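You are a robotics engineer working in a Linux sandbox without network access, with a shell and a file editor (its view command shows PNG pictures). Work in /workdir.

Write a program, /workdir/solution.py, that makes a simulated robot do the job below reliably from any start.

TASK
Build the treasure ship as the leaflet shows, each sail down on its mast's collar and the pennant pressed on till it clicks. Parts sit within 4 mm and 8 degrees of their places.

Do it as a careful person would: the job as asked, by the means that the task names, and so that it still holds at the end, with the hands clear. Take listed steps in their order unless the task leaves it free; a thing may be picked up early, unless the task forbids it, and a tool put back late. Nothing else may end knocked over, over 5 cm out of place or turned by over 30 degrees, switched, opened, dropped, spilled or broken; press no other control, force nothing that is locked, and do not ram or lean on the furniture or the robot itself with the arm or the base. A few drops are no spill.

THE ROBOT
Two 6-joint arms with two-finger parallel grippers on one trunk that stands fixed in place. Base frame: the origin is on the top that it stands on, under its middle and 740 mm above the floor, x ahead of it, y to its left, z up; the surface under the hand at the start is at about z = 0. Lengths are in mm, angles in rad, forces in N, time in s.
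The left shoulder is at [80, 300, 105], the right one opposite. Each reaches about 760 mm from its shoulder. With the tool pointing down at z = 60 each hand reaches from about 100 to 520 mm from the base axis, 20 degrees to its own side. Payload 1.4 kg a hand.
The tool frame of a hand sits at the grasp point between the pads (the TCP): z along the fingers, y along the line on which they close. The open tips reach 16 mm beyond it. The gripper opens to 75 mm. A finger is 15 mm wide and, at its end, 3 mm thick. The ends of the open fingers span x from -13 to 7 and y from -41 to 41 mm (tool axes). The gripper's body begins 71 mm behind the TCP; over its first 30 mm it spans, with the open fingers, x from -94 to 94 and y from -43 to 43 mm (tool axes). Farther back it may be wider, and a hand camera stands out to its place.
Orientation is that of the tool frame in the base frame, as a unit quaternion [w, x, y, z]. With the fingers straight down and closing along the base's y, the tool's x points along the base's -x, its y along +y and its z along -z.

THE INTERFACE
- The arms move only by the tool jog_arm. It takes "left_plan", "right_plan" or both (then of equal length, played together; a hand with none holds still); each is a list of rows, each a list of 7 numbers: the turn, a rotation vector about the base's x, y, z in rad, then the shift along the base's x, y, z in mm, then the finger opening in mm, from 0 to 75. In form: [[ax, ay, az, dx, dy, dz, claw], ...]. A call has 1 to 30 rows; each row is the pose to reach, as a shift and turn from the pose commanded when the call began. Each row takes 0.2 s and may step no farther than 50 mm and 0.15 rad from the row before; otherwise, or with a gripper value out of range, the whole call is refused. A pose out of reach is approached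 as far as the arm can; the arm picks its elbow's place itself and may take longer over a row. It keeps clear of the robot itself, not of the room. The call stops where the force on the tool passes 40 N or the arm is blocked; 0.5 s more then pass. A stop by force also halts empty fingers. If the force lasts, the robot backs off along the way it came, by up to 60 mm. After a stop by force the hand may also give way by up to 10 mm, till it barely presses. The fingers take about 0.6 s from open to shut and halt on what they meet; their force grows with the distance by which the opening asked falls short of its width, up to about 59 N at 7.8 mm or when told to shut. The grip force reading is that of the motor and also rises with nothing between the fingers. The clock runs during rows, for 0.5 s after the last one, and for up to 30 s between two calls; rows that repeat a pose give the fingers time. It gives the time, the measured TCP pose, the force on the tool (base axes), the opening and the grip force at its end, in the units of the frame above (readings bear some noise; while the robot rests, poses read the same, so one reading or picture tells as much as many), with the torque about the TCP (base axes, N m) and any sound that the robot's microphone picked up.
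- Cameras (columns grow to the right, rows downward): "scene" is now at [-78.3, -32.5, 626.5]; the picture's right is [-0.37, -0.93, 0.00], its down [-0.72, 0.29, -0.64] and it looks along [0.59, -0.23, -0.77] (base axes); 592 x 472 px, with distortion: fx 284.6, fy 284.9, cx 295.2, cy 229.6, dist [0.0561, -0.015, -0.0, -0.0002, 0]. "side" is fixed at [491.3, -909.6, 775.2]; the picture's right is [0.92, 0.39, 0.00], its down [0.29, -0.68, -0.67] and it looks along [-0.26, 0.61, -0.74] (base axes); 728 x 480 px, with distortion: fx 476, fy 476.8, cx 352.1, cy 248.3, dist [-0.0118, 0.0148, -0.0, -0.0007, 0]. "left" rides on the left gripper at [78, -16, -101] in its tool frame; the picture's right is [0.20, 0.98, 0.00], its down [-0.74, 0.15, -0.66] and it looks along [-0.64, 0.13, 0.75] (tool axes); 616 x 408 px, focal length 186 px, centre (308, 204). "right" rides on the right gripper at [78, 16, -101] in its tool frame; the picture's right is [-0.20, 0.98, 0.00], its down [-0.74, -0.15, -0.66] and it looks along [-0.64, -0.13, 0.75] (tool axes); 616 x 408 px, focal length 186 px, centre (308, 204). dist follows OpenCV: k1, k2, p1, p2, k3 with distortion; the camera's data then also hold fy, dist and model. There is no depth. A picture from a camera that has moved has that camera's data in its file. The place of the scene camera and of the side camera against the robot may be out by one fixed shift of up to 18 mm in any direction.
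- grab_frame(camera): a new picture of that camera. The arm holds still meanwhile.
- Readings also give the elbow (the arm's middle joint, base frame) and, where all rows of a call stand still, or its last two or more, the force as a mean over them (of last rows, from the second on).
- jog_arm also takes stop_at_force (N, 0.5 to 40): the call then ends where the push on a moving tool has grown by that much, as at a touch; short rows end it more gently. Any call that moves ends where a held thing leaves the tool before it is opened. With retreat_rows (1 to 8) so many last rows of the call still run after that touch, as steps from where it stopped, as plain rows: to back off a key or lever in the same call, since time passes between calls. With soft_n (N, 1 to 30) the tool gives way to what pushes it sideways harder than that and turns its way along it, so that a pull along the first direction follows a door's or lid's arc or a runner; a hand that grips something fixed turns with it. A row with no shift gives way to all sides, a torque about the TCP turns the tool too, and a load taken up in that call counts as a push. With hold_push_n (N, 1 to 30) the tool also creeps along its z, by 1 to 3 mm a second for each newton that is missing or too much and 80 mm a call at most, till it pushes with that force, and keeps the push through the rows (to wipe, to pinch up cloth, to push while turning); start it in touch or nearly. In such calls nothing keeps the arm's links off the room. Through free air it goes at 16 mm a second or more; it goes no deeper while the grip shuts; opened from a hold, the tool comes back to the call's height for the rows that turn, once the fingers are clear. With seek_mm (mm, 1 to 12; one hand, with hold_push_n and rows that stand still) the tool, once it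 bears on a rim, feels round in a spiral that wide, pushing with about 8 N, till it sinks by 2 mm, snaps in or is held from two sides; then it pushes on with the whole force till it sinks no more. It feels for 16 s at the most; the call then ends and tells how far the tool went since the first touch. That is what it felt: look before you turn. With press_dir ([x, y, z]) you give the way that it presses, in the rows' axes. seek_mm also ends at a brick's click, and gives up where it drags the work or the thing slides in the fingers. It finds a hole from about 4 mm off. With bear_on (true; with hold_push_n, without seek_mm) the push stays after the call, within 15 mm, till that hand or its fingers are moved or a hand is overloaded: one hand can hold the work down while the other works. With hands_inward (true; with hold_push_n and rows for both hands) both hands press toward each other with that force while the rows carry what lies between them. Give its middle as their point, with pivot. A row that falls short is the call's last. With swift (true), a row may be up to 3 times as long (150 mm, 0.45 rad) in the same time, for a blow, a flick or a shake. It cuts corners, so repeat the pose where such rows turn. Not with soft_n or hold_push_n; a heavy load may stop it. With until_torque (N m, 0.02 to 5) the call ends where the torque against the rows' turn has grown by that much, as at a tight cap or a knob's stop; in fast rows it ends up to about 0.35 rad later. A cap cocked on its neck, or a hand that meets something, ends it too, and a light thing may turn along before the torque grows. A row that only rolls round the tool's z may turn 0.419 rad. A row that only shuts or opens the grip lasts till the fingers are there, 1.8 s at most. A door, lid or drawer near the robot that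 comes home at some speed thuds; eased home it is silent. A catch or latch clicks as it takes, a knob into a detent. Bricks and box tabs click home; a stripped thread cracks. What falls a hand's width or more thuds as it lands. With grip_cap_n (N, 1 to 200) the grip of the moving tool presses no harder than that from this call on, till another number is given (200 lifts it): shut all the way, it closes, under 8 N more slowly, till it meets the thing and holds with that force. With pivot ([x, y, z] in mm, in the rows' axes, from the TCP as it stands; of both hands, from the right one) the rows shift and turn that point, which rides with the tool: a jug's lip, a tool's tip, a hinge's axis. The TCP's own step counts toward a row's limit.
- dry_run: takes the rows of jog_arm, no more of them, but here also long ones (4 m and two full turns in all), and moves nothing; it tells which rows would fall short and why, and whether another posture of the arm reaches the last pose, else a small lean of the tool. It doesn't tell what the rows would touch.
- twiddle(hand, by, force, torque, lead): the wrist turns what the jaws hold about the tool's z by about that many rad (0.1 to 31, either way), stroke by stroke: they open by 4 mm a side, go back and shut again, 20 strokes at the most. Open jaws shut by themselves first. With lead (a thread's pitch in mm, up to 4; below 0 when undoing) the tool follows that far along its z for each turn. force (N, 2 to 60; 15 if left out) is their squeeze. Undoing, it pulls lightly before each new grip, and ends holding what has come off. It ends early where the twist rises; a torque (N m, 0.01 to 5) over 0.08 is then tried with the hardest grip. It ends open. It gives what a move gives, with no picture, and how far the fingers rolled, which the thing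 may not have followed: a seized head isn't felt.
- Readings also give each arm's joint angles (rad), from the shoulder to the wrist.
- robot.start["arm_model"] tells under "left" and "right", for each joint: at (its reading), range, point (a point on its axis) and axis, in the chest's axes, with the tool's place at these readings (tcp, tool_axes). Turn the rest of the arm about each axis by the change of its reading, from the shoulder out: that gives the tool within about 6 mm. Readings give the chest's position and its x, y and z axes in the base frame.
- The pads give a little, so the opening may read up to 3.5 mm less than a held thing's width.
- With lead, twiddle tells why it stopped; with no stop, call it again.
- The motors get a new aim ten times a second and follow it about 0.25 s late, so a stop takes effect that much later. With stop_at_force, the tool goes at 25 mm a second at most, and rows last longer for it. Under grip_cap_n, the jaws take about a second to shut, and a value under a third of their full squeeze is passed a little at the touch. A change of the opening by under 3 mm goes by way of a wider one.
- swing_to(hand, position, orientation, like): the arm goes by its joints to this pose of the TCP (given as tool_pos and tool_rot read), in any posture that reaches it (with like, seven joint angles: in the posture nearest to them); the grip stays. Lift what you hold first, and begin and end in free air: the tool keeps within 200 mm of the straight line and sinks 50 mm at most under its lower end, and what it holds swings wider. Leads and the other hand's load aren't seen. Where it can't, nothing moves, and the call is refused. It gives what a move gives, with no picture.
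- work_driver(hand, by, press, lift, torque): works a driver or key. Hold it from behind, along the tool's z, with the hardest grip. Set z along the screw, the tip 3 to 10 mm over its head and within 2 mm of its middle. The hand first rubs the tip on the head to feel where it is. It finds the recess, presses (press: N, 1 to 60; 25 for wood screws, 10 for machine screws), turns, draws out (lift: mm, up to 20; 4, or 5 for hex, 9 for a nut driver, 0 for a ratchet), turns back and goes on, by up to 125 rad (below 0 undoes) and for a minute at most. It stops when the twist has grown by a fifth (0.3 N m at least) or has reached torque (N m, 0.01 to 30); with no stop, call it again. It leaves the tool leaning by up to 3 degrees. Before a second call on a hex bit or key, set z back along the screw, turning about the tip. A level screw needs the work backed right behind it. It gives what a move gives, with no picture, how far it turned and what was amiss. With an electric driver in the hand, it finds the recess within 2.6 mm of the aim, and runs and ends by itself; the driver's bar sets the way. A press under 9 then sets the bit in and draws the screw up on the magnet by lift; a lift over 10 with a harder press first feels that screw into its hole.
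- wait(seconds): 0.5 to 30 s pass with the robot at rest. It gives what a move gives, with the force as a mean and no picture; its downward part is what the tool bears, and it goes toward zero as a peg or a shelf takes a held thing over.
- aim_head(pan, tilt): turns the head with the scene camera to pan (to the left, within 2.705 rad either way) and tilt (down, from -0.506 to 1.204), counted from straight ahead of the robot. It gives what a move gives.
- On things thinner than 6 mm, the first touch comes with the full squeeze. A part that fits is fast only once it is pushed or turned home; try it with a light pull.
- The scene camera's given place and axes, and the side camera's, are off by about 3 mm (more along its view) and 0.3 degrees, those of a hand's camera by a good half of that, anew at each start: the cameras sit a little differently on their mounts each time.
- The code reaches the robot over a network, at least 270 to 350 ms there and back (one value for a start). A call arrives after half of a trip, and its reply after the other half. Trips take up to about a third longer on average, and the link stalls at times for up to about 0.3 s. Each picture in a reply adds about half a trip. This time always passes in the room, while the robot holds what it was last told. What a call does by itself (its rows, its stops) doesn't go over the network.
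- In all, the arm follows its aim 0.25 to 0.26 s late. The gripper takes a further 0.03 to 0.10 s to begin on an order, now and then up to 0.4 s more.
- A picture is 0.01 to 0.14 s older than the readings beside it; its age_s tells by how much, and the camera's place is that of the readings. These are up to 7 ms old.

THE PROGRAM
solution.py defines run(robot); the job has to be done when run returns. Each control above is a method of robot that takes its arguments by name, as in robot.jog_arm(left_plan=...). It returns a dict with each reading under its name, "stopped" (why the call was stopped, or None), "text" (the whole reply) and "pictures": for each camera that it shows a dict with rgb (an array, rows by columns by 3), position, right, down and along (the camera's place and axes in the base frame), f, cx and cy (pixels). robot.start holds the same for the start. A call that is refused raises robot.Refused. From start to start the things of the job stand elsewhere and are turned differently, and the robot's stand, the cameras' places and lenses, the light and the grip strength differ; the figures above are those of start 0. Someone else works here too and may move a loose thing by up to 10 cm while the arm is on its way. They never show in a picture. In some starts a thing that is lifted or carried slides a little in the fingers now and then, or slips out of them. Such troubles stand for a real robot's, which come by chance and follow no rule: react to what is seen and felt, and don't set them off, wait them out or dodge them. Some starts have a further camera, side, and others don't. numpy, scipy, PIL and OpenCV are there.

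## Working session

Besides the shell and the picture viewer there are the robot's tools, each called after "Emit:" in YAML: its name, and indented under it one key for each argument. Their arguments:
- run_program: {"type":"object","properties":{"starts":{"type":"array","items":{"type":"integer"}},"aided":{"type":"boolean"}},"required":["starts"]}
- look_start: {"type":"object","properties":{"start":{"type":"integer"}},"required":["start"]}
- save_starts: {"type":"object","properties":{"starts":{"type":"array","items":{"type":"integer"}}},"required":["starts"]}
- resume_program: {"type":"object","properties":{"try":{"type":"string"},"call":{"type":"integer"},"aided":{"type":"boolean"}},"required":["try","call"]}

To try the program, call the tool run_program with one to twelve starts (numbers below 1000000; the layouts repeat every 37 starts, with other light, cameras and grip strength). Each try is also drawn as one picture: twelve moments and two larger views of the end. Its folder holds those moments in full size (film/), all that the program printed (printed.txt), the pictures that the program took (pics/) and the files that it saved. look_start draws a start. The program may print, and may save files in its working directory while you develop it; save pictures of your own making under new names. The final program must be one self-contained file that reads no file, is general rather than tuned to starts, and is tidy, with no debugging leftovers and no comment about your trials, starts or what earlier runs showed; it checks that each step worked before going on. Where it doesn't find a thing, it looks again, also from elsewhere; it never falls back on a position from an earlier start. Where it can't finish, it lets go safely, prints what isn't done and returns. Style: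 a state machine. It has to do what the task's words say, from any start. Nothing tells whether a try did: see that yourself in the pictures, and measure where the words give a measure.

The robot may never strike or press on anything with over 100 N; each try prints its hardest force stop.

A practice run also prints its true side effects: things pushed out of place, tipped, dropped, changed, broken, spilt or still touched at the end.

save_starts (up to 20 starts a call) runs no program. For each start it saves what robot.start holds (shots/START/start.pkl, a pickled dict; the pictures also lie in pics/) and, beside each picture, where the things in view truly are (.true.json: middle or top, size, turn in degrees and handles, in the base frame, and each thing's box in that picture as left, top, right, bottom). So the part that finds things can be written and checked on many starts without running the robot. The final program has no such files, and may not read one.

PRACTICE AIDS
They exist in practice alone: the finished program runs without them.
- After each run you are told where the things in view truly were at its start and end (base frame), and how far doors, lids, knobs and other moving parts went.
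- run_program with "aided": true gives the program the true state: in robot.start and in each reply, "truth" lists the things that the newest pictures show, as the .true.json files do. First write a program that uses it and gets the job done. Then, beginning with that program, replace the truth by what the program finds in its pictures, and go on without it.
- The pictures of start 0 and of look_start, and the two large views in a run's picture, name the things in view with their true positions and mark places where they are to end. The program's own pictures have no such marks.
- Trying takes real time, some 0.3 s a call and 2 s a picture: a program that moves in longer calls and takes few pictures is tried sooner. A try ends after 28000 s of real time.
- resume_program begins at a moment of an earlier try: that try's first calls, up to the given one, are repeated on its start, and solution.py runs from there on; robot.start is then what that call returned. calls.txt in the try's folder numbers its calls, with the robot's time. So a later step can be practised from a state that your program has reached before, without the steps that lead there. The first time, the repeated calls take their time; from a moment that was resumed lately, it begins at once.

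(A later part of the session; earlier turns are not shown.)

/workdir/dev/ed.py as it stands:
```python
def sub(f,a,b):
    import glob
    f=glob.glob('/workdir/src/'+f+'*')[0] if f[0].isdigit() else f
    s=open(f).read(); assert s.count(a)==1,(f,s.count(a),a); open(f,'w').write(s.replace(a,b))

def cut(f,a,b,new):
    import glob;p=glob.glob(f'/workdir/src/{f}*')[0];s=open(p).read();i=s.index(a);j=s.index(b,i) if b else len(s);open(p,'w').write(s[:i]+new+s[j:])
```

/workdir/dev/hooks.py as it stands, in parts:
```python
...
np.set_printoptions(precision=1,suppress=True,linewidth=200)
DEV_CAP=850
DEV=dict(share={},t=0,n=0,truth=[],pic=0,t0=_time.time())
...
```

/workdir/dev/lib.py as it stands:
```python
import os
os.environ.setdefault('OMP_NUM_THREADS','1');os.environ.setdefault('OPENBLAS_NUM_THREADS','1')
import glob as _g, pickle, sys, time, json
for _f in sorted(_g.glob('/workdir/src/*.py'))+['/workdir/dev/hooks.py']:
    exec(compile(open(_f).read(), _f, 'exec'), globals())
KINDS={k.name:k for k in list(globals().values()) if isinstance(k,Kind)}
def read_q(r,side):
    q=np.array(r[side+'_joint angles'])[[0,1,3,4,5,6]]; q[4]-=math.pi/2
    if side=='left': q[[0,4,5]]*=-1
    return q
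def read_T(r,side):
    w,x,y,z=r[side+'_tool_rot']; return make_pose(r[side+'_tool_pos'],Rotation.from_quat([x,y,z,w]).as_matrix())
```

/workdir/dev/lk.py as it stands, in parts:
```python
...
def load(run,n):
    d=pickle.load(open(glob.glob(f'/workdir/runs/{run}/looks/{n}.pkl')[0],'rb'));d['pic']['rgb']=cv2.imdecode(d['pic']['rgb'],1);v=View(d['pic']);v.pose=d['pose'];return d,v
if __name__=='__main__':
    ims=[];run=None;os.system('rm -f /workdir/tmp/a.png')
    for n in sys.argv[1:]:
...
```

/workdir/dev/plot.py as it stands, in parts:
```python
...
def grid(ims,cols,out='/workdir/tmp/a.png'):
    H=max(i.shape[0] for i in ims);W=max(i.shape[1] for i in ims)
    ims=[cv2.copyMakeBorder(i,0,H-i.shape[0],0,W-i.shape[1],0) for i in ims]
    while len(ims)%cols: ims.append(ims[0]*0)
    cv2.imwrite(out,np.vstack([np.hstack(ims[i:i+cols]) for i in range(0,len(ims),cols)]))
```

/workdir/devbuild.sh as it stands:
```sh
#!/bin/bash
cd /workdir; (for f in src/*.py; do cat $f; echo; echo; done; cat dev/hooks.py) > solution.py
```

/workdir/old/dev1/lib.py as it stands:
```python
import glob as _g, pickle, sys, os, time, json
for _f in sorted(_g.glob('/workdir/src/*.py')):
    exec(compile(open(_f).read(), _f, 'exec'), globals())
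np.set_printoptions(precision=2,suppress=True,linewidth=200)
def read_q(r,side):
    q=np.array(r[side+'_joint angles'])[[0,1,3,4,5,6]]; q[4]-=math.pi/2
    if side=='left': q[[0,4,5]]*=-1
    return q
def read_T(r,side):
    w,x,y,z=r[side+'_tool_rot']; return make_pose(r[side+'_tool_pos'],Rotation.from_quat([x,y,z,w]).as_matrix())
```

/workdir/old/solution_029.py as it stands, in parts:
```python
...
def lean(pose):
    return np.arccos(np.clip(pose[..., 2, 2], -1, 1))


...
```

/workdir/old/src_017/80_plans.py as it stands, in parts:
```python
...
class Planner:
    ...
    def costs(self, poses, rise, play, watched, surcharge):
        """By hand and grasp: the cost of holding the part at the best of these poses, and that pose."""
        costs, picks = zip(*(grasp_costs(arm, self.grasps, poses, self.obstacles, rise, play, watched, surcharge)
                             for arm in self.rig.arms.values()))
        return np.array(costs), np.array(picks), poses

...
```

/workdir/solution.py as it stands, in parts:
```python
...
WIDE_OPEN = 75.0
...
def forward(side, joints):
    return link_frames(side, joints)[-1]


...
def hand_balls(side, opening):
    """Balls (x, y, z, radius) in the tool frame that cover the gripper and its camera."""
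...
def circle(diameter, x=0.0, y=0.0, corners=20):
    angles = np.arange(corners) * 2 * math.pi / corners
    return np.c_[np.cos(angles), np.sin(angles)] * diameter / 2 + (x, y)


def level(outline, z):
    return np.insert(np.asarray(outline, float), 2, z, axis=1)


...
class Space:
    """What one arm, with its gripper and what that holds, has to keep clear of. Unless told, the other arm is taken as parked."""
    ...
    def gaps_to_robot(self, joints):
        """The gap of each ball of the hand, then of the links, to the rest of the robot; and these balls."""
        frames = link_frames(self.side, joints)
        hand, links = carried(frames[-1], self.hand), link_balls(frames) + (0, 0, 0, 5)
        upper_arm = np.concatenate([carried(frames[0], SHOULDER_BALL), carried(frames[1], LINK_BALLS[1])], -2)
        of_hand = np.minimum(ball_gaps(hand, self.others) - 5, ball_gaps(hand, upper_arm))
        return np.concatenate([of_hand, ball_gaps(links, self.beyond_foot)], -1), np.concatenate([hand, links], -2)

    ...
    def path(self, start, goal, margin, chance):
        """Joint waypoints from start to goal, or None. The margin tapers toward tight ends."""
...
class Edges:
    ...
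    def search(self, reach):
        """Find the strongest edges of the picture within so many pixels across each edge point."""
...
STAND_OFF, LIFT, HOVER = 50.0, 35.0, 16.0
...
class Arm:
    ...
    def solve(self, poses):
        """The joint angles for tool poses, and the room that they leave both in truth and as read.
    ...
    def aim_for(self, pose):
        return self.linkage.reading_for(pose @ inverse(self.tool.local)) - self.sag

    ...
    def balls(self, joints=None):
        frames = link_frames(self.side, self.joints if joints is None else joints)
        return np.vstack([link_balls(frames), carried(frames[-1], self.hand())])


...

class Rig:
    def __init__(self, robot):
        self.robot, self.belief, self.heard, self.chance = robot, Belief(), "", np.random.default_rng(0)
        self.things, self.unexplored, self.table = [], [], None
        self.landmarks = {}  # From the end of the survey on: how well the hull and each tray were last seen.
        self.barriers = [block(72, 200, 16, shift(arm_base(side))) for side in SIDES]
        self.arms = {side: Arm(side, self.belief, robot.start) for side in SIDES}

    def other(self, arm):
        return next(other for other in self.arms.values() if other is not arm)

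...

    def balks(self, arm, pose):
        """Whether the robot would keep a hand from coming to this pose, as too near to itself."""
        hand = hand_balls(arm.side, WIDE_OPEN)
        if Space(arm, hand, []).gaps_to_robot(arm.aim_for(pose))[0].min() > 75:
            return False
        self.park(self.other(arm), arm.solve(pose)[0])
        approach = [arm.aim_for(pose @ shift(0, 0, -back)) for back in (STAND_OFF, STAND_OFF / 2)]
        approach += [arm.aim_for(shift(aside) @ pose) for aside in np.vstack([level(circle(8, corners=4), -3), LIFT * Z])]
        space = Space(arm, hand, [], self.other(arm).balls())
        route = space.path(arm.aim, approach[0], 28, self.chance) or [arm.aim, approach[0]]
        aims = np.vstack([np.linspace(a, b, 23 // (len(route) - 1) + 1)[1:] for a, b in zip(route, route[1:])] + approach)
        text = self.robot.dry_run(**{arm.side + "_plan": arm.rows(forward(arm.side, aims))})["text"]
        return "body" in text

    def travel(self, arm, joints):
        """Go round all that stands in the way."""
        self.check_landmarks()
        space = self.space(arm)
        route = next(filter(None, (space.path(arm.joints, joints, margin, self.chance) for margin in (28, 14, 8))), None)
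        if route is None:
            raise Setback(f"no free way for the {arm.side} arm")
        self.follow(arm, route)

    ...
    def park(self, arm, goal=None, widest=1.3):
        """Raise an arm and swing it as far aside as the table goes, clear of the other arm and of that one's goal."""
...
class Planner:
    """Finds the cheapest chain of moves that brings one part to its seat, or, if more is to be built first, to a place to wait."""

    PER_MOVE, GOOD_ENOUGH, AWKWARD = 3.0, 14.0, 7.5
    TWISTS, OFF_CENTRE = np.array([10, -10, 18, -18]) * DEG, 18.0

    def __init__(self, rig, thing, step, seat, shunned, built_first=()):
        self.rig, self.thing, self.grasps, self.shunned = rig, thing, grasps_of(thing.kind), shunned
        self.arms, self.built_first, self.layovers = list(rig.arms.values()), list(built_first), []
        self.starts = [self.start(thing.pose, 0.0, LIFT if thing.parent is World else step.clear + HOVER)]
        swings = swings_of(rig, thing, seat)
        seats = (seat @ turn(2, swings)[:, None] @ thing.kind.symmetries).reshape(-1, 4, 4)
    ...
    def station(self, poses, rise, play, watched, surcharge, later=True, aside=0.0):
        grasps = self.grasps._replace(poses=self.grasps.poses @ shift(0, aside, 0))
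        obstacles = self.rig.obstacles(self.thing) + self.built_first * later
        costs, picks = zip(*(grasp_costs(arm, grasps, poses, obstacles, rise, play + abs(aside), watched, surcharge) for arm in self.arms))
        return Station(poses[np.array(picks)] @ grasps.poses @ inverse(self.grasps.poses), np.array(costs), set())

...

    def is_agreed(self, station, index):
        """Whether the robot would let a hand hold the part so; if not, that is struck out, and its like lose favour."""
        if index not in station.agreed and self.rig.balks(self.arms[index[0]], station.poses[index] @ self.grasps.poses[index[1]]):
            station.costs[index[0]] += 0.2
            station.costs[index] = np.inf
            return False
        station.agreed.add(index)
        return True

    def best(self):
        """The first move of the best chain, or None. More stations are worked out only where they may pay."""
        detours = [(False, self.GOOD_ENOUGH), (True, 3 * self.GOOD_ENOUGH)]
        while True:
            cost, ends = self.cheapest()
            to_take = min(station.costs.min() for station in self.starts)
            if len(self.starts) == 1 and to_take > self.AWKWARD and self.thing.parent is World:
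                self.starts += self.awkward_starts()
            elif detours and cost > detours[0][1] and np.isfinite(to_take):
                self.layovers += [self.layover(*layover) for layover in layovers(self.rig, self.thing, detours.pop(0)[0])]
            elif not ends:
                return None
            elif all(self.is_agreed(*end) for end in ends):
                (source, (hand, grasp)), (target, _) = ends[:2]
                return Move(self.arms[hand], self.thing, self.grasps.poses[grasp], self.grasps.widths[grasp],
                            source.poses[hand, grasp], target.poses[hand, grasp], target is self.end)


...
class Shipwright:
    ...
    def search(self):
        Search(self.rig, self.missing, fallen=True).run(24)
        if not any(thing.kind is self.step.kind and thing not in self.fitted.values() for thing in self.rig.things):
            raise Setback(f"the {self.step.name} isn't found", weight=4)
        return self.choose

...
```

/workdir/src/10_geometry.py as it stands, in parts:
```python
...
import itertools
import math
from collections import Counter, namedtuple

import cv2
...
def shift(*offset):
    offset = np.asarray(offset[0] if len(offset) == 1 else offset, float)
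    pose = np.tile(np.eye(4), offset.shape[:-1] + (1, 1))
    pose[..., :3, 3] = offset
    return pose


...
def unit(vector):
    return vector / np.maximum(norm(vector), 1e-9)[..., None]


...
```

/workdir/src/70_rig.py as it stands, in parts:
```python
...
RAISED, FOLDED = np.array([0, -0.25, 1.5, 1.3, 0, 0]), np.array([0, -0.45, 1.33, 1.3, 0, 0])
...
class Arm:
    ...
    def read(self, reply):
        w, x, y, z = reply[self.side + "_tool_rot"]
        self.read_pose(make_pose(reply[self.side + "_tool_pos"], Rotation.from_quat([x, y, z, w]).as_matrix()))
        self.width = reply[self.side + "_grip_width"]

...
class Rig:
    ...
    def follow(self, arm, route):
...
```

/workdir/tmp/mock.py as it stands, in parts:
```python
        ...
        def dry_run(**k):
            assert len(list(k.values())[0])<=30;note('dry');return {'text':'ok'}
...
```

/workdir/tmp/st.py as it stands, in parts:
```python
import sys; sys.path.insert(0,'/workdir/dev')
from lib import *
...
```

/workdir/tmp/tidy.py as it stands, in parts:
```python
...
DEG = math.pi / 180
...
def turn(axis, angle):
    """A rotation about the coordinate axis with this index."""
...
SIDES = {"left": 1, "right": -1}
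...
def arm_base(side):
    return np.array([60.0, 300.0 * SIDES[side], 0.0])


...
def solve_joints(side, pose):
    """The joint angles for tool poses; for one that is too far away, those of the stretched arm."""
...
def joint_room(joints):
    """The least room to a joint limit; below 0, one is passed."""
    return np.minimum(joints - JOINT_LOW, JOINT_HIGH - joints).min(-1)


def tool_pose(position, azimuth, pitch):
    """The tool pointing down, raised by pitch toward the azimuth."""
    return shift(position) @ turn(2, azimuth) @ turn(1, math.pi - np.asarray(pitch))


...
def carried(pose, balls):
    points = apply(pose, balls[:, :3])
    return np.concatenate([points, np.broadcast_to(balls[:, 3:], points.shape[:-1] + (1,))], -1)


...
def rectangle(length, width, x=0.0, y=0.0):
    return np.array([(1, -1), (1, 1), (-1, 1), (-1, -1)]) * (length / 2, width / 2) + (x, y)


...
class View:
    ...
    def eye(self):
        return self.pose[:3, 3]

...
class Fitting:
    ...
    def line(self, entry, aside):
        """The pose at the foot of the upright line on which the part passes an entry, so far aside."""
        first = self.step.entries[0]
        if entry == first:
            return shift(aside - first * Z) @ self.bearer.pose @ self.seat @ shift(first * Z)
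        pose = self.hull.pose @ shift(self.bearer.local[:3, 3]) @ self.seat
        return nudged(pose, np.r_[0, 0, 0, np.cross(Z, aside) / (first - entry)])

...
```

```bash
cd /workdir && sed -n 1,16p src/10_geometry.py && cat > tmp/e.py <<'EOF'
import sys; sys.path.insert(0,'/workdir/dev')
from ed import *
cut('70','    def balks(self','    def travel(','''    def leeway(self, arm, pose):
        """The share of some sidesteps from a pose that the robot would allow; None if it won't let the hand so near to itself at all."""
        hand = hand_balls(arm.side, WIDE_OPEN)
        if Space(arm, hand, []).gaps_to_robot(arm.aim_for(pose))[0].min() > 75:
            return 1.0
        self.park(self.other(arm), arm.solve(pose)[0])
        approach = [arm.aim_for(tool) for tool in (pose @ shift(0, 0, -STAND_OFF), pose, shift(0, 0, LIFT) @ pose)]
        sidesteps = [arm.aim_for(shift(aside) @ pose) for radius in (4, 8) for aside in level(circle(radius, corners=4), -0.4 * radius)]
        route = Space(arm, hand, [], self.other(arm).balls()).path(arm.aim, approach[0], 28, self.chance) or [arm.aim, approach[0]]
        aims = np.vstack([np.linspace(a, b, 19 // (len(route) - 1) + 1)[1:] for a, b in zip(route, route[1:])] + approach + sidesteps)
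        text = self.robot.dry_run(**{arm.side + "_plan": unwound(arm.rows(forward(arm.side, aims)))})["text"]
        short = re.search(r"fall short: row (\\d+)", text)
        refused = len(aims) + 1 - int(short[1]) if short else 0
        return 1 - refused / len(sidesteps) if refused <= len(sidesteps) else None

''')
sub('70','''class Rig:
''','''def unwound(rows):
    """Rows whose turn goes on past half a circle instead of jumping to the other way round."""
    rows = np.array(rows)
    for before, turned in zip(rows[:, :3], rows[1:, :3]):
        if before @ turned < -4:
            turned -= 2 * math.pi * unit(turned)
    return rows.tolist()


class Rig:
''')
cut('80','    def is_agreed(','    def best(','''    def is_agreed(self, station, index):
        """Whether the robot would let a hand hold the part so, at the cost reckoned with; if not, its like lose favour too."""
        if index in station.agreed:
            return True
        station.agreed.add(index)
        leeway = self.rig.leeway(self.arms[index[0]], station.poses[index] @ self.grasps.poses[index[1]])
        if leeway != 1:
            station.costs[index[0]] += 0.2
            station.costs[index] += np.inf if leeway is None else self.CRAMPED * (1 - leeway)
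        return leeway == 1

''')
sub('80','PER_MOVE, GOOD_ENOUGH, AWKWARD = 3.0, 14.0, 7.5','PER_MOVE, GOOD_ENOUGH, AWKWARD, CRAMPED = 3.0, 14.0, 7.5, 12.0')
sub('10','import math\n','import math\nimport re\n')
EOF
python tmp/e.py; grep -n balks tmp/st.py tmp/mock.py; sed -i 's/rig.balks=lambda \*a:False/rig.leeway=lambda *a:1.0/' tmp/st.py; ./devbuild.sh; sed -i 's/^DEV_CAP=850/DEV_CAP=190/' solution.py
```

```text
import contextlib
import copy
import functools
import itertools
import math
from collections import Counter, namedtuple

import cv2
import numpy as np
from scipy.sparse.csgraph import dijkstra
from scipy.spatial import ConvexHull
from scipy.spatial.transform import Rotation

# --------------------------------------------------------------------------
# Geometry. Poses are 4 x 4 matrices in mm; most helpers also take stacks.
# --------------------------------------------------------------------------
tmp/st.py:10:    rig.balks=lambda arm,pose:Space(arm,hand_balls(arm.side,WIDE_OPEN),[]).gaps_to_robot(arm.aim_for(pose))[0].min()<2
tmp/mock.py:6:    rig=setup(i);del rig.balks;job=Shipwright(rig.robot);job.rig=rig;job.hull=[t for t in rig.things if t.kind is HULL][0]
```

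```bash
cd /workdir && sed -i 's/rig.balks=lambda arm,pose:\(.*\)$/rig.leeway=lambda arm,pose:None if \1 else 1.0/' tmp/st.py && sed -i 's/del rig.balks/del rig.leeway/' tmp/mock.py && grep -n "copy\." src/*.py | head -3; grep -n DEV_CAP solution.py | head -1
```

```text
src/50_sight.py:74:        small = copy.copy(self)
2676:DEV_CAP=190
```

Emit:
run_program:
  starts: [161,198,235]
  aided: true

```text
start 161: the program ran to its end; ended at 591 s after 378 calls; force stops 0; side effects: none; picture: runs/030_start161/film.png
truly, at the start (base frame, mm): ship hull middle [232.0, 23.0, 29.0], turned -117.0 degrees; short mast middle [425.0, -198.0, 81.0], turned -89.0 degrees; small sail middle [315.0, -468.0, 37.0], turned 77.0 degrees; tall mast middle [427.0, -268.0, 108.0], turned -89.0 degrees; large sail middle [347.0, -232.0, 58.0], turned -89.0 degrees; short mast middle [428.0, -338.0, 81.0], turned -89.0 degrees; small sail middle [57.0, -111.0, 37.0], turned 26.0 degrees; ship cabin middle [388.0, -51.0, 14.0], turned 129.0 degrees; cabin roof middle [157.0, 404.0, 13.0], turned -178.0 degrees; treasure chest middle [388.0, 51.0, 15.0], turned 51.0 degrees; barrel middle [63.0, 177.0, 15.0], turned -159.0 degrees; barrel middle [305.0, 265.0, 23.0], turned -127.0 degrees; rudder middle [395.0, 383.0, 36.0], turned -90.0 degrees; masthead pennant middle [307.0, -195.0, 21.0], turned -114.0 degrees; ship rigging tray middle [342.0, -269.0, 13.0], turned -89.0 degrees; ship cargo tray middle [325.0, 325.0, 12.0], turned -90.0 degrees
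truly, at the end (base frame, mm): ship hull middle [232.0, 23.0, 29.0], turned -117.0 degrees; short mast middle [425.0, -198.0, 81.0], turned -89.0 degrees; small sail middle [315.0, -468.0, 37.0], turned 77.0 degrees; tall mast middle [427.0, -268.0, 108.0], turned -89.0 degrees; large sail middle [347.0, -232.0, 58.0], turned -89.0 degrees; short mast middle [428.0, -338.0, 81.0], turned -89.0 degrees; small sail middle [57.0, -111.0, 37.0], turned 26.0 degrees; ship cabin middle [388.0, -51.0, 14.0], turned 129.0 degrees; cabin roof middle [157.0, 404.0, 13.0], turned -178.0 degrees; treasure chest middle [388.0, 51.0, 15.0], turned 51.0 degrees; barrel middle [63.0, 177.0, 15.0], turned -159.0 degrees; barrel middle [225.0, -35.0, 45.0], turned -65.0 degrees; rudder middle [395.0, 383.0, 36.0], turned -90.0 degrees; masthead pennant middle [307.0, -195.0, 21.0], turned -114.0 degrees; ship cargo tray middle [325.0, 325.0, 12.0], turned -90.0 degrees; ship rigging tray middle [342.0, -269.0, 13.0], turned -89.0 degrees
cut off: cap

start 198: the program ran to its end; ended at 599 s after 386 calls; force stops 0; side effects: none; picture: runs/030_start198/film.png
truly, at the start (base frame, mm): ship hull middle [232.0, 23.0, 29.0], turned -117.0 degrees; short mast middle [425.0, -198.0, 81.0], turned -89.0 degrees; small sail middle [315.0, -468.0, 37.0], turned 77.0 degrees; tall mast middle [427.0, -268.0, 108.0], turned -89.0 degrees; large sail middle [347.0, -232.0, 58.0], turned -89.0 degrees; short mast middle [428.0, -338.0, 81.0], turned -89.0 degrees; small sail middle [57.0, -111.0, 37.0], turned 26.0 degrees; ship cabin middle [388.0, -51.0, 14.0], turned 129.0 degrees; cabin roof middle [157.0, 404.0, 13.0], turned -178.0 degrees; treasure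 chest middle [388.0, 51.0, 15.0], turned 51.0 degrees; barrel middle [63.0, 177.0, 15.0], turned -159.0 degrees; barrel middle [305.0, 265.0, 23.0], turned -127.0 degrees; rudder middle [395.0, 383.0, 36.0], turned -90.0 degrees; masthead pennant middle [307.0, -195.0, 21.0], turned -114.0 degrees; ship rigging tray middle [342.0, -269.0, 13.0], turned -89.0 degrees; ship cargo tray middle [325.0, 325.0, 12.0], turned -90.0 degrees
truly, at the end (base frame, mm): ship hull middle [232.0, 23.0, 29.0], turned -117.0 degrees; short mast middle [425.0, -198.0, 81.0], turned -89.0 degrees; small sail middle [315.0, -468.0, 37.0], turned 77.0 degrees; tall mast middle [427.0, -268.0, 108.0], turned -89.0 degrees; large sail middle [347.0, -232.0, 58.0], turned -89.0 degrees; short mast middle [428.0, -338.0, 81.0], turned -89.0 degrees; small sail middle [57.0, -111.0, 37.0], turned 26.0 degrees; ship cabin middle [388.0, -51.0, 14.0], turned 129.0 degrees; cabin roof middle [157.0, 404.0, 13.0], turned -178.0 degrees; treasure chest middle [388.0, 51.0, 15.0], turned 51.0 degrees; barrel middle [63.0, 177.0, 15.0], turned -159.0 degrees; barrel middle [224.0, -35.0, 45.0], turned -20.0 degrees; rudder middle [395.0, 383.0, 36.0], turned -90.0 degrees; masthead pennant middle [307.0, -195.0, 21.0], turned -114.0 degrees; ship cargo tray middle [325.0, 325.0, 12.0], turned -90.0 degrees; ship rigging tray middle [342.0, -269.0, 13.0], turned -89.0 degrees
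cut off: cap

start 235: the program ran to its end; ended at 595 s after 370 calls; force stops 0; side effects: none; picture: runs/030_start235/film.png
truly, at the start (base frame, mm): ship hull middle [232.0, 23.0, 29.0], turned -117.0 degrees; short mast middle [425.0, -198.0, 81.0], turned -89.0 degrees; small sail middle [315.0, -468.0, 37.0], turned 77.0 degrees; tall mast middle [427.0, -268.0, 108.0], turned -89.0 degrees; large sail middle [347.0, -232.0, 58.0], turned -89.0 degrees; short mast middle [428.0, -338.0, 81.0], turned -89.0 degrees; small sail middle [57.0, -111.0, 37.0], turned 26.0 degrees; ship cabin middle [388.0, -51.0, 14.0], turned 129.0 degrees; cabin roof middle [157.0, 404.0, 13.0], turned -178.0 degrees; treasure chest middle [388.0, 51.0, 15.0], turned 51.0 degrees; barrel middle [63.0, 177.0, 15.0], turned -159.0 degrees; barrel middle [305.0, 265.0, 23.0], turned -127.0 degrees; rudder middle [395.0, 383.0, 36.0], turned -90.0 degrees; masthead pennant middle [307.0, -195.0, 21.0], turned -114.0 degrees; ship rigging tray middle [342.0, -269.0, 13.0], turned -89.0 degrees; ship cargo tray middle [325.0, 325.0, 12.0], turned -90.0 degrees
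truly, at the end (base frame, mm): ship hull middle [232.0, 23.0, 29.0], turned -117.0 degrees; short mast middle [425.0, -198.0, 81.0], turned -89.0 degrees; small sail middle [315.0, -468.0, 37.0], turned 77.0 degrees; tall mast middle [427.0, -268.0, 108.0], turned -89.0 degrees; large sail middle [347.0, -232.0, 58.0], turned -89.0 degrees; short mast middle [428.0, -338.0, 81.0], turned -89.0 degrees; small sail middle [57.0, -111.0, 37.0], turned 26.0 degrees; ship cabin middle [388.0, -51.0, 14.0], turned 129.0 degrees; cabin roof middle [157.0, 404.0, 13.0], turned -178.0 degrees; treasure chest middle [388.0, 51.0, 15.0], turned 51.0 degrees; barrel middle [63.0, 177.0, 15.0], turned -159.0 degrees; barrel middle [225.0, -35.0, 45.0], turned -113.0 degrees; rudder middle [395.0, 383.0, 36.0], turned -90.0 degrees; masthead pennant middle [307.0, -195.0, 21.0], turned -114.0 degrees; ship cargo tray middle [325.0, 325.0, 12.0], turned -90.0 degrees
cut off: cap
```

```bash
cd /workdir && for s in 161 198; do grep -E "chain|move|SETBACK|out of reach|STATE (cho|gat)" runs/030_start$s/log.txt | cut -c1-170 | tail -9; done; grep -h "would fall" runs/030_start161/log.txt | sed -E 's/.*TEXT (left|right).*\(row ([0-9]+): ([^;(]*).*/\1 \2 \3/' | sort | uniq -c; grep -h "would fall" runs/030_start161/log.txt | sed -E 's/.*TEXT (.).*\(row ([0-9]+):.*short by ([0-9]+).*/\1\2:\3/' | tr '\n' ' ' | cut -c1-1800
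```

```text
65/264 STATE gather fore mast
65/264 STATE choose tall mast
65/264 STATE gather tall mast
65/264 STATE choose pennant
65/264 STATE gather pennant
65/264 STATE choose large sail
65/264 chain 6.96 1
65/264 ===== move barrel left w 20 at [ 1.5  0.  32. ] [ 0.  0. -1.] pitch [0, 0] from [308. 262.   8.] LAST [227. -37.  30.] -147
91/332 STATE choose port barrel
67/276 STATE gather tall mast
67/276 STATE choose fore mast
67/276 STATE gather fore mast
67/276 STATE choose fore mast
67/276 STATE gather fore mast
67/276 STATE choose fore sail
67/276 chain 6.97 1
67/276 ===== move barrel left w 20 at [-1.5  0.  32. ] [ 0.  0. -1.] pitch [1, 0] from [309. 261.   7.] LAST [227. -37.  30.] 33
91/339 STATE choose port barrel
    122 left 21 the arm would meet the robot's body
      8 left 22 the arm would meet the robot's body
     13 right 20 the arm would meet the robot's body
     91 right 21 the arm would meet the robot's body
l21:35 l21:35 l21:38 r21:36 l21:38 r21:36 r21:30 r21:30 l21:14 r21:42 l21:15 r21:42 l21:42 l21:42 r21:30 r21:30 l21:44 l21:44 l21:35 r21:31 l21:35 r21:31 l21:16 l21:16 r21:35 r21:35 l21:33 l21:33 r21:26 r21:26 r21:26 l21:35 r21:26 l21:35 r21:36 l21:41 r21:36 l21:41 r21:28 l21:37 r21:28 l21:37 l22:36 l22:36 r21:31 r21:31 l21:24 r21:42 l21:24 r21:42 l21:35 r21:47 l21:35 r21:47 l21:34 l21:30 l21:34 l21:30 l21:38 r21:28 l21:38 l21:35 l21:36 r21:31 l21:38 r21:28 l21:38 l21:35 l21:36 r21:31 r20:36 l21:38 r21:37 l21:38 r21:28 r20:34 l21:38 r21:37 l21:38 r21:28 r21:39 l22:35 l22:32 r21:36 r21:30 r21:39 r21:41 l22:35 l22:33 r20:35 r21:30 r21:41 r20:35 r20:36 l21:14 l21:42 l21:43 l21:16 r21:41 l21:18 r21:42 l21:42 l21:43 l21:16 r21:28 r21:41 r21:42 r21:34 r21:28 l21:41 r21:34 l21:43 l21:41 r21:29 l21:43 r21:32 r21:29 r21:32 l21:44 l21:44 l21:44 l21:44 l21:44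 l21:48 l21:44 l21:44 l21:48 l21:44 l21:11 r21:25 l21:11 r21:25 l21:34 r21:28 l21:35 l21:34 r21:28 l21:35 l21:35 r20:33 l21:13 l21:9 r21:33 r21:28 l21:22 l21:35 r20:31 r21:25 l21:33 l21:13 l21:9 r21:38 r21:33 r21:28 l21:22 l21:38 r21:25 l21:33 l21:18 r20:35 l21:35 r21:38 l21:38 l21:33 r21:35 l21:19 r21:31 r20:34 l21:16 l21:35 l21:33 l21:40 r21:35 r21:31 l21:10 l21:33 l21:16 r21:30 r21:44 l21:33 l21:10 r21:23 l21:35 l21:41 l21:10 l21:33 r20:35 r21:30 r21:44 l21:33 l21:10 r21:23 r21:26 l21:35 r20:34 r21:28 r21:34 l21:17 r21:26 l21:18 l21:13 r21:41 l21:35 l21:37 r21:34 r21:28 r21:34 l21:17 r21:25 l21:11 l21:18 r21:26 l21:13 l21:35 r21:41 l21:35 l21:11 l21:37 l21:35 r21:34 r21:25 r20:34 l21:9 r21:26 l21:35 l22:29 r21:31 l21:11 l21:35 r21:25 l21:41 r20:34 l22:28 l21:41 
```

```bash
cd /workdir && grep -n "def tool_pose" -A4 src/*.py | cut -c1-190; cat > tmp/guard3.py <<'EOF'
import sys,os,pickle,re; here=os.getcwd(); sys.path.insert(0,'/workdir/dev')
from lib import *
os.chdir(here)
def run(robot):
    own=here.endswith('2');rig=Rig(robot);rng=np.random.default_rng(int(own));out=[]
    for a in rig.arms.values(): rig.follow(a,[a.joints,RAISED+a.joints*(1,0,0,0,0,1)])
    arm=rig.arms['left' if own else 'right'];oth=rig.other(arm)
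    rig.follow(oth,[oth.joints,RAISED+np.eye(6)[0]*SIDES[oth.side]*1.0])
    rig.follow(arm,[arm.joints,RAISED-np.eye(6)[0]*SIDES[arm.side]*0.5])
    B=arm_base('left')
    while len(out)<750:
        az=rng.uniform(-100,100 if own else -10)*DEG;d=np.array([math.cos(az),math.sin(az),0])
        z=rng.choice([rng.uniform(8,40),rng.uniform(8,110)])
        R=tool_pose(np.zeros(3),rng.uniform(-180,180)*DEG,rng.uniform(0,75)*DEG)@turn(2,rng.uniform(-180,180)*DEG)
        poses=shift(B+z*Z+np.outer(np.linspace(250,60,20),d))@R
        q=solve_joints(arm.side,poses);ok=np.cumprod((joint_room(q)>0.05)&(np.abs(np.diff(q,axis=0,prepend=q[:1])).max(1)<0.4)).sum()
        if ok<13: continue
        up=solve_joints(arm.side,shift(0,0,80)@poses[0])
        if joint_room(up)<0.03: continue
        aims=np.vstack([np.linspace(arm.aim,up,11)[1:],q[:ok]])
        try: t=robot.dry_run(**{arm.side+'_plan':unwound(arm.rows(forward(arm.side,aims)))})['text']
        except robot.Refused as e: continue
        out.append((arm.side,poses[:ok],t.split('\n')[0] if 'short' in t.split('\n')[0] else t[:300]))
    pickle.dump(out,open('guard.pkl','wb'))
EOF
cat > solution.py <<'EOF'
import runpy
def run(robot):
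    runpy.run_path('/workdir/tmp/guard3.py')['run'](robot)
EOF
cp tmp/guard3.py solution.py
```

```text
src/20_arm.py:68:def tool_pose(position, azimuth, pitch):
src/20_arm.py-69-    """The tool pointing down, raised by pitch toward the azimuth."""
src/20_arm.py-70-    return shift(position) @ turn(2, azimuth) @ turn(1, math.pi - np.asarray(pitch))
src/20_arm.py-71-
src/20_arm.py-72-
```

Emit:
run_program:
  starts: [11,12]
  aided: true

```text
start 11: the program ran to its end; ended at 256 s after 754 calls; force stops 0; side effects: none; picture: runs/031_start11/film.png
truly, at the start (base frame, mm): ship hull middle [335.0, 25.0, 29.0], turned -85.0 degrees; short mast middle [394.0, -205.0, 81.0], turned -92.0 degrees; small sail middle [190.0, 8.0, 37.0], turned -126.0 degrees; tall mast middle [391.0, -275.0, 108.0], turned -92.0 degrees; large sail middle [314.0, -235.0, 58.0], turned -92.0 degrees; short mast middle [389.0, -345.0, 81.0], turned -92.0 degrees; small sail middle [511.0, -476.0, 37.0], turned 88.0 degrees; ship cabin middle [227.0, 117.0, 14.0], turned -168.0 degrees; cabin roof middle [539.0, 346.0, 13.0], turned 22.0 degrees; treasure chest middle [220.0, 447.0, 23.0], turned 100.0 degrees; barrel middle [429.0, 173.0, 15.0], turned -49.0 degrees; barrel middle [313.0, 251.0, 23.0], turned -66.0 degrees; rudder middle [376.0, 401.0, 36.0], turned -92.0 degrees; masthead pennant middle [329.0, -442.0, 13.0], turned 24.0 degrees; ship cargo tray middle [304.0, 346.0, 12.0], turned -92.0 degrees; ship rigging tray middle [306.0, -272.0, 13.0], turned -92.0 degrees
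truly, at the end (base frame, mm): ship hull middle [335.0, 25.0, 29.0], turned -85.0 degrees; short mast middle [394.0, -205.0, 81.0], turned -92.0 degrees; small sail middle [190.0, 8.0, 37.0], turned -126.0 degrees; tall mast middle [391.0, -275.0, 108.0], turned -92.0 degrees; large sail middle [314.0, -235.0, 58.0], turned -92.0 degrees; short mast middle [389.0, -345.0, 81.0], turned -92.0 degrees; small sail middle [511.0, -476.0, 37.0], turned 88.0 degrees; ship cabin middle [227.0, 117.0, 14.0], turned -168.0 degrees; cabin roof middle [539.0, 346.0, 13.0], turned 22.0 degrees; treasure chest middle [220.0, 447.0, 23.0], turned 100.0 degrees; barrel middle [429.0, 173.0, 15.0], turned -49.0 degrees; barrel middle [313.0, 251.0, 23.0], turned -66.0 degrees; rudder middle [376.0, 401.0, 36.0], turned -92.0 degrees; masthead pennant middle [329.0, -442.0, 13.0], turned 24.0 degrees; ship rigging tray middle [306.0, -272.0, 13.0], turned -92.0 degrees; ship cargo tray middle [304.0, 346.0, 12.0], turned -92.0 degrees

start 12: the program ran to its end; ended at 289 s after 754 calls; force stops 0; side effects: none; picture: runs/031_start12/film.png
truly, at the start (base frame, mm): ship hull middle [238.0, 49.0, 29.0], turned -23.0 degrees; short mast middle [404.0, -168.0, 81.0], turned -97.0 degrees; small sail middle [273.0, -184.0, 45.0], turned 93.0 degrees; tall mast middle [395.0, -237.0, 108.0], turned -97.0 degrees; large sail middle [322.0, -191.0, 58.0], turned -97.0 degrees; short mast middle [387.0, -306.0, 81.0], turned -97.0 degrees; small sail middle [547.0, -332.0, 37.0], turned -112.0 degrees; ship cabin middle [250.0, 452.0, 22.0], turned -1.0 degrees; cabin roof middle [396.0, 359.0, 21.0], turned -131.0 degrees; treasure chest middle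 [427.0, 159.0, 15.0], turned 52.0 degrees; barrel middle [514.0, 497.0, 15.0], turned -113.0 degrees; barrel middle [383.0, 215.0, 15.0], turned -70.0 degrees; rudder middle [395.0, 433.0, 36.0], turned -90.0 degrees; masthead pennant middle [280.0, -270.0, 21.0], turned 54.0 degrees; ship cargo tray middle [325.0, 375.0, 12.0], turned -90.0 degrees; ship rigging tray middle [311.0, -227.0, 13.0], turned -97.0 degrees
truly, at the end (base frame, mm): ship hull middle [238.0, 49.0, 29.0], turned -23.0 degrees; short mast middle [404.0, -168.0, 81.0], turned -97.0 degrees; small sail middle [273.0, -184.0, 45.0], turned 93.0 degrees; tall mast middle [395.0, -237.0, 108.0], turned -97.0 degrees; large sail middle [322.0, -191.0, 58.0], turned -97.0 degrees; short mast middle [387.0, -306.0, 81.0], turned -97.0 degrees; small sail middle [547.0, -332.0, 37.0], turned -112.0 degrees; ship cabin middle [250.0, 452.0, 22.0], turned -1.0 degrees; cabin roof middle [396.0, 359.0, 21.0], turned -131.0 degrees; treasure chest middle [427.0, 159.0, 15.0], turned 52.0 degrees; barrel middle [514.0, 497.0, 15.0], turned -113.0 degrees; barrel middle [383.0, 215.0, 15.0], turned -70.0 degrees; rudder middle [395.0, 433.0, 36.0], turned -90.0 degrees; masthead pennant middle [280.0, -270.0, 21.0], turned 54.0 degrees; ship cargo tray middle [325.0, 375.0, 12.0], turned -90.0 degrees; treasure ship leaflet middle [593.0, 77.0, 133.0], turned -92.0 degrees
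```

```bash
cd /workdir && cp old/solution_029.py solution.py && cat > tmp/g3.py <<'EOF'
import sys,re,pickle,collections; sys.path.insert(0,'/workdir/dev')
from lib import *
B=arm_base('left')
def data():
    D=[];F=[];c=collections.Counter()
    for s in (11,12):
        for side,poses,t in pickle.load(open(f'/workdir/runs/031_start{s}/guard.pkl','rb')):
            m=re.search(r'\(row (\d+): ([^;(]*).*?short by ([\d.]+)',t)
            if not m: c[side,'free']+=1;F.append((side,poses[-1]));continue
            i=int(m[1])-11;c[side,m[2],i>0]+=1
            if i<1 or 'body' not in m[2]: continue
            d=unit(poses[i-1,:3,3]-poses[i,:3,3]);D.append((side,shift(d*float(m[3]))@poses[i],float(m[3])))
    return D,F,c
if __name__=='__main__':
    D,F,c=data();print(c);print(collections.Counter(round(d[2]) for d in D))
    import matplotlib; matplotlib.use('Agg'); import matplotlib.pyplot as plt
    f,ax=plt.subplots(1,3,figsize=(14,7))
    for side,mk in (('left','o'),('right','x')):
        P=np.array([p[:3,3]-B for s,p,_ in D if s==side]);pit=np.array([180-lean(p)/DEG for s,p,_ in D if s==side])
        for a,(lo,hi) in zip(ax,((0,25),(25,50),(50,120))):
            k=(P[:,2]>lo)&(P[:,2]<=hi);a.scatter(P[k,0],P[k,1],c=P[k,2],marker=mk,s=12,vmin=lo,vmax=hi);a.set_aspect('equal');a.grid(True)
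    plt.tight_layout();plt.savefig('/workdir/tmp/a.png',dpi=75)
EOF
python tmp/g3.py 2>&1 | tail -5
```

```text
Traceback (most recent call last):
  File "/workdir/tmp/g3.py", line 16, in <module>
    import matplotlib; matplotlib.use('Agg'); import matplotlib.pyplot as plt
    ^^^^^^^^^^^^^^^^^
ModuleNotFoundError: No module named 'matplotlib'
```

```bash
cd /workdir && python - <<'EOF'
s=open('tmp/g3.py').read()
s=s[:s.index("    import matplotlib")]+'''    im=np.full((520,3*330,3),255,np.uint8)
    for j,(lo,hi) in enumerate(((0,25),(25,50),(50,120))):
        o=np.array([j*330+70,260])
        for g in range(-250,251,50):
            cv2.line(im,(j*330,260+g),(j*330+320,260+g),(220,)*3)
            if g>-100: cv2.line(im,(o[0]+g,0),(o[0]+g,520),(220,)*3)
        cv2.rectangle(im,tuple(o-(36,100)),tuple(o+(36,100)),(0,0,0))
        for s,p,_ in D:
            P=p[:3,3]-B
            if lo<P[2]<=hi: cv2.circle(im,tuple((o+P[:2]*(1,-1)).astype(int)),2,(255,0,0) if s=='left' else (0,0,255),-1)
    cv2.imwrite('/workdir/tmp/a.png',im)
'''
open('tmp/g3.py','w').write(s)
EOF
python tmp/g3.py 2>&1 | tail -5
```

```text
Counter({('left', "the arm would meet the robot's body", True): 670, ('right', "the arm would meet the robot's body", True): 350, ('right', "the arm would meet the robot's body", False): 243, ('right', 'the arm would meet the other arm', True): 133, ('left', "the arm would meet the robot's body", False): 77, ('right', 'free'): 24, ('left', 'free'): 3})
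Counter({5: 137, 6: 130, 10: 128, 4: 113, 11: 113, 9: 112, 12: 98, 7: 81, 8: 61, 13: 47})
```

View /workdir/tmp/a.png

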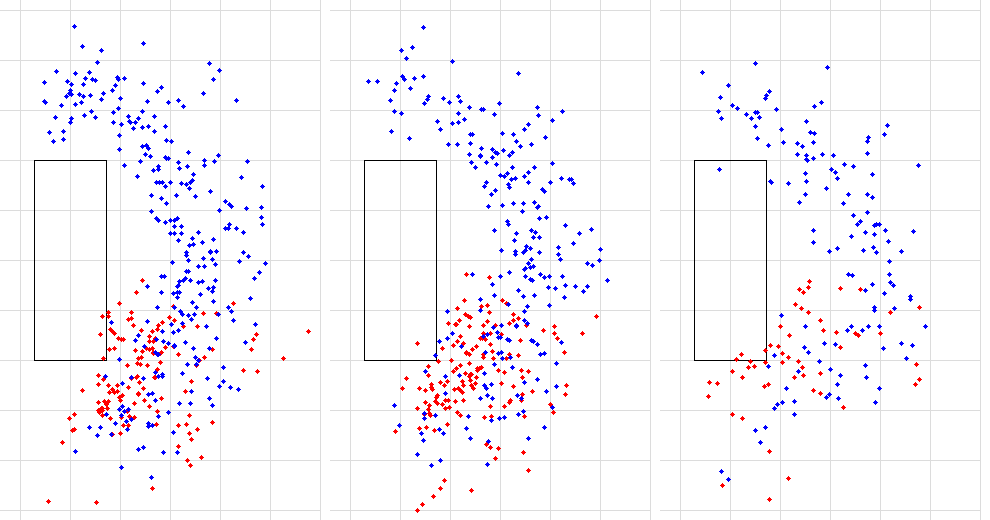

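```bash
cd /workdir && head -c 1700 tmp/guard.py; echo; head -c 1200 runs/025_start41/guard.txt; cat > tmp/g4.py <<'EOF'
from g3 import *
D,F,c=data()
P=np.array([shift(-B)@p for s,p,_ in D]);S=[s for s,_,_ in D]
def hull_dist(pts,V):
    H=ConvexHull(V);tri=V[H.simplices];u=np.random.default_rng(0).dirichlet((.5,.5,.5),1500);surf=(u@tri).reshape(-1,3)
    from scipy.spatial import cKDTree
    return cKDTree(surf).query(pts.reshape(-1,3))[0].reshape(pts.shape[:-1])
balls=np.array([carried(p,hand_balls(s,75)) for s,p in zip(S,P)])
box=lambda a,b,z0,z1:[(x,y,z) for x in(-a,a) for y in(-b,b) for z in (z0,z1)]
for name,V in dict(tent=box(36,100,0,10)+box(36,36,0,67),box=box(36,100,0,67),plate=box(36,100,0,16)).items():
    g=hull_dist(balls[...,:3],np.array(V,float))-balls[...,3];i=g.argmin(1);m=g.min(1);z=hand_balls('left',75)[i,2]
    print(name,np.percentile(m,[2,10,25,50,75,90]).round(),[(np.percentile(m[k],[10,30,50]).round(),k.sum()) for k in (z>0,(z<=0)&(z>-60),z<=-60) if k.any()])
EOF
cd tmp; python g4.py
```

```text
import sys; sys.path.insert(0,'/workdir/dev')
from lib import *
import re
def run(robot):
    rig=Rig(robot);L,R=rig.arms['left'],rig.arms['right'];out=open('guard.txt','w')
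    for arm in (L,R): rig.follow(arm,[arm.joints,RAISED+arm.joints*(1,0,0,0,0,1)])
    def probe(arm,a,b,op):
        arm.opening=op
        j=solve_joints(arm.side,a)
        if joint_room(j)<0: return ' --- '
        corners=[arm.aim,RAISED+j*np.eye(6)[0],j]
        aims=np.vstack([np.linspace(p,q,8)[1:] for p,q in zip(corners,corners[1:])])
        t=robot.dry_run(**{arm.side+'_plan':arm.rows(list(forward(arm.side,aims))+[b])})['text']
        m=re.search(r'\(row (\d+): ([^;]*); short by ([0-9.]+)',t)
        if not m: return '   0 '
        if m[1]!='15': return ' pre '
        return '%4d%s'%(float(m[3]),'b' if 'body' in m[2] else 'j')
    B=arm_base('right')
    for swing in (-1.3,0.0):
        rig.follow(R,[R.joints,RAISED+swing*np.eye(6)[0]])
        print('left probing right foot; right swing',swing,'min dx at dy=-20,20,50,80,110',file=out)
        for z,op,pitch in ((20,10,55),(20,75,55),(35,10,55),(60,10,55),(100,10,55),(25,10,70),(20,10,40))[:7 if swing else 2]:
            print(z,op,pitch,*[probe(L,tool_pose(B+(170,dy,z),-75*DEG,pitch*DEG),tool_pose(B+(0,dy,z),-75*DEG,pitch*DEG),op) for dy in (-20,20,50,80,110)],file=out,flush=True)
        L.opening=75
    print('own foot: min radius at roll -90,-45,0,45,90',file=out)
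    for az in (35,0,-40):
        u=turn(2,az*DEG)[:3,0]
        for z,op in ((22,20),(22,75),(35,20))[:3 if az==35 else 1]:
            for pitch in (0,-15,-30,-45):
                print(az,z,op,pitch,*[probe(R,tool_pose(B+170*u+z*Z,az*DEG,pitch*DEG)@turn(2,r*DEG),tool_p
left probing right foot; right swing -1.3 min dx at dy=-20,20,50,80,110
20 10 55  134j  120j  119b  103b   85b
20 75 55  134j  120j  119b  103b   85b
35 10 55  136j  116j  115b  101b   83b
60 10 55  137j  109j   92j   89b   81b
100 10 55  121j  102j   91j    0     0 
25 10 70  137j  121b  119b  102b   81b
20 10 40  ---   124j  115b  104b   88b
left probing right foot; right swing 0.0 min dx at dy=-20,20,50,80,110
20 10 55  138j  133j  119b  103b   85b
20 75 55  138j  133j  119b  103b   85b
own foot: min radius at roll -90,-45,0,45,90
35 22 20 0  140b  124b  161b  105b  132b
35 22 20 -15  124b  112b  132b   87b  114b
35 22 20 -30  110b  108b  102b   71b   96b
35 22 20 -45  100b  108b   86b   74b   89b
35 22 75 0  140b  124b  161b  105b  132b
35 22 75 -15  124b  112b  132b   87b  114b
35 22 75 -30  110b  108b  102b   71b   96b
35 22 75 -45  100b  108b   86b   74b   89b
35 35 20 0  132b  120b  157b  105b  133b
35 35 20 -15  116b  109b  125b   89b  116b
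35 35 20 -30  104b  110b   98b   77b   97b
35 35 20 -45   89b  109b   96b   74b   89b
0 22 20 0  131b  125b  162b  104b  132b
0 22 20 -15  115b   97b  132b   85b  115b
0 22 20 -30   96b   74b  103b   74b   96b
0 22 20 -45   86b   77b   tent [-3.  5. 12. 22. 34. 46.] [(array([ 4., 12., 19.]), np.int64(365)), (array([ 9., 18., 24.]), np.int64(438)), (array([ 0., 14., 26.]), np.int64(217))]
box [-10.  -3.   1.   8.  20.  41.] [(array([-1.,  3.,  9.]), np.int64(194)), (array([-2.,  3.,  7.]), np.int64(552)), (array([-8.,  1.,  9.]), np.int64(274))]
plate [-2.  7. 16. 29. 43. 69.] [(array([ 6., 17., 28.]), np.int64(476)), (array([ 8., 21., 28.]), np.int64(390)), (array([ 6., 22., 35.]), np.int64(154))]
```

```bash
cd /workdir && sed -e "s/    B=arm_base('left')/    B=arm_base('left');rig.set_fingers(arm,20)/" -e 's/len(out)<750/len(out)<120/' tmp/guard3.py > solution.py
```

```text
(no output)
```

Emit:
run_program:
  starts: [11]
  aided: true

```text
start 11: the program ran to its end; ended at 52 s after 125 calls; force stops 0; side effects: none; picture: runs/032_start11/film.png
truly, at the start (base frame, mm): ship hull middle [335.0, 25.0, 29.0], turned -85.0 degrees; short mast middle [394.0, -205.0, 81.0], turned -92.0 degrees; small sail middle [190.0, 8.0, 37.0], turned -126.0 degrees; tall mast middle [391.0, -275.0, 108.0], turned -92.0 degrees; large sail middle [314.0, -235.0, 58.0], turned -92.0 degrees; short mast middle [389.0, -345.0, 81.0], turned -92.0 degrees; small sail middle [511.0, -476.0, 37.0], turned 88.0 degrees; ship cabin middle [227.0, 117.0, 14.0], turned -168.0 degrees; cabin roof middle [539.0, 346.0, 13.0], turned 22.0 degrees; treasure chest middle [220.0, 447.0, 23.0], turned 100.0 degrees; barrel middle [429.0, 173.0, 15.0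], turned -49.0 degrees; barrel middle [313.0, 251.0, 23.0], turned -66.0 degrees; rudder middle [376.0, 401.0, 36.0], turned -92.0 degrees; masthead pennant middle [329.0, -442.0, 13.0], turned 24.0 degrees; ship cargo tray middle [304.0, 346.0, 12.0], turned -92.0 degrees; ship rigging tray middle [306.0, -272.0, 13.0], turned -92.0 degrees
truly, at the end (base frame, mm): ship hull middle [335.0, 25.0, 29.0], turned -85.0 degrees; short mast middle [394.0, -205.0, 81.0], turned -92.0 degrees; small sail middle [190.0, 8.0, 37.0], turned -126.0 degrees; tall mast middle [391.0, -275.0, 108.0], turned -92.0 degrees; large sail middle [314.0, -235.0, 58.0], turned -92.0 degrees; short mast middle [389.0, -345.0, 81.0], turned -92.0 degrees; small sail middle [511.0, -476.0, 37.0], turned 88.0 degrees; ship cabin middle [227.0, 117.0, 14.0], turned -168.0 degrees; cabin roof middle [539.0, 346.0, 13.0], turned 22.0 degrees; treasure chest middle [220.0, 447.0, 23.0], turned 100.0 degrees; barrel middle [429.0, 173.0, 15.0], turned -49.0 degrees; barrel middle [313.0, 251.0, 23.0], turned -66.0 degrees; rudder middle [376.0, 401.0, 36.0], turned -92.0 degrees; masthead pennant middle [329.0, -442.0, 13.0], turned 24.0 degrees; ship rigging tray middle [306.0, -272.0, 13.0], turned -92.0 degrees; ship cargo tray middle [304.0, 346.0, 12.0], turned -92.0 degrees
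```

```bash
cd /workdir && cp old/solution_029.py solution.py && python - <<'EOF'
import pickle,re
a=pickle.load(open('runs/031_start11/guard.pkl','rb'));b=pickle.load(open('runs/032_start11/guard.pkl','rb'))
def r(t):
    m=re.search(r'\(row (\d+): ([^;(]*).*?short by ([\d.]+)',t)
    return 250-10*(int(m[1])-11)+float(m[3]) if m else 0
print([round(r(y[2])-r(x[2])) for x,y in zip(a,b)])
EOF
```

```text
[-37, 0, 0, -74, -17, 22, 0, -2, -13, -14, 0, 22, -10, -3, 0, -3, 0, -17, -5, -39, 0, -12, 0, 0, 18, 3, -19, -15, 0, 19, 0, 0, 0, 4, -127, -16, 0, 19, -1, -30, -25, -17, -11, 0, 0, -28, -22, 0, 13, 0, -13, 0, 15, 0, -130, 0, -3, 0, 12, -5, -19, 0, 0, -29, 0, 0, 0, -28, -25, 0, -1, 0, 0, -28, -26, -30, -36, -33, -21, 3, -35, -142, -27, -50, 0, -34, 0, -10, 0, 0, 0, -9, 0, -27, -40, -3, -28, -31, 0, 73, 4, -15, -14, 0, -27, 0, -27, -17, 22, 9, 0, 0, 23, 2, 0, 5, -30, -1, -5, -27]
```

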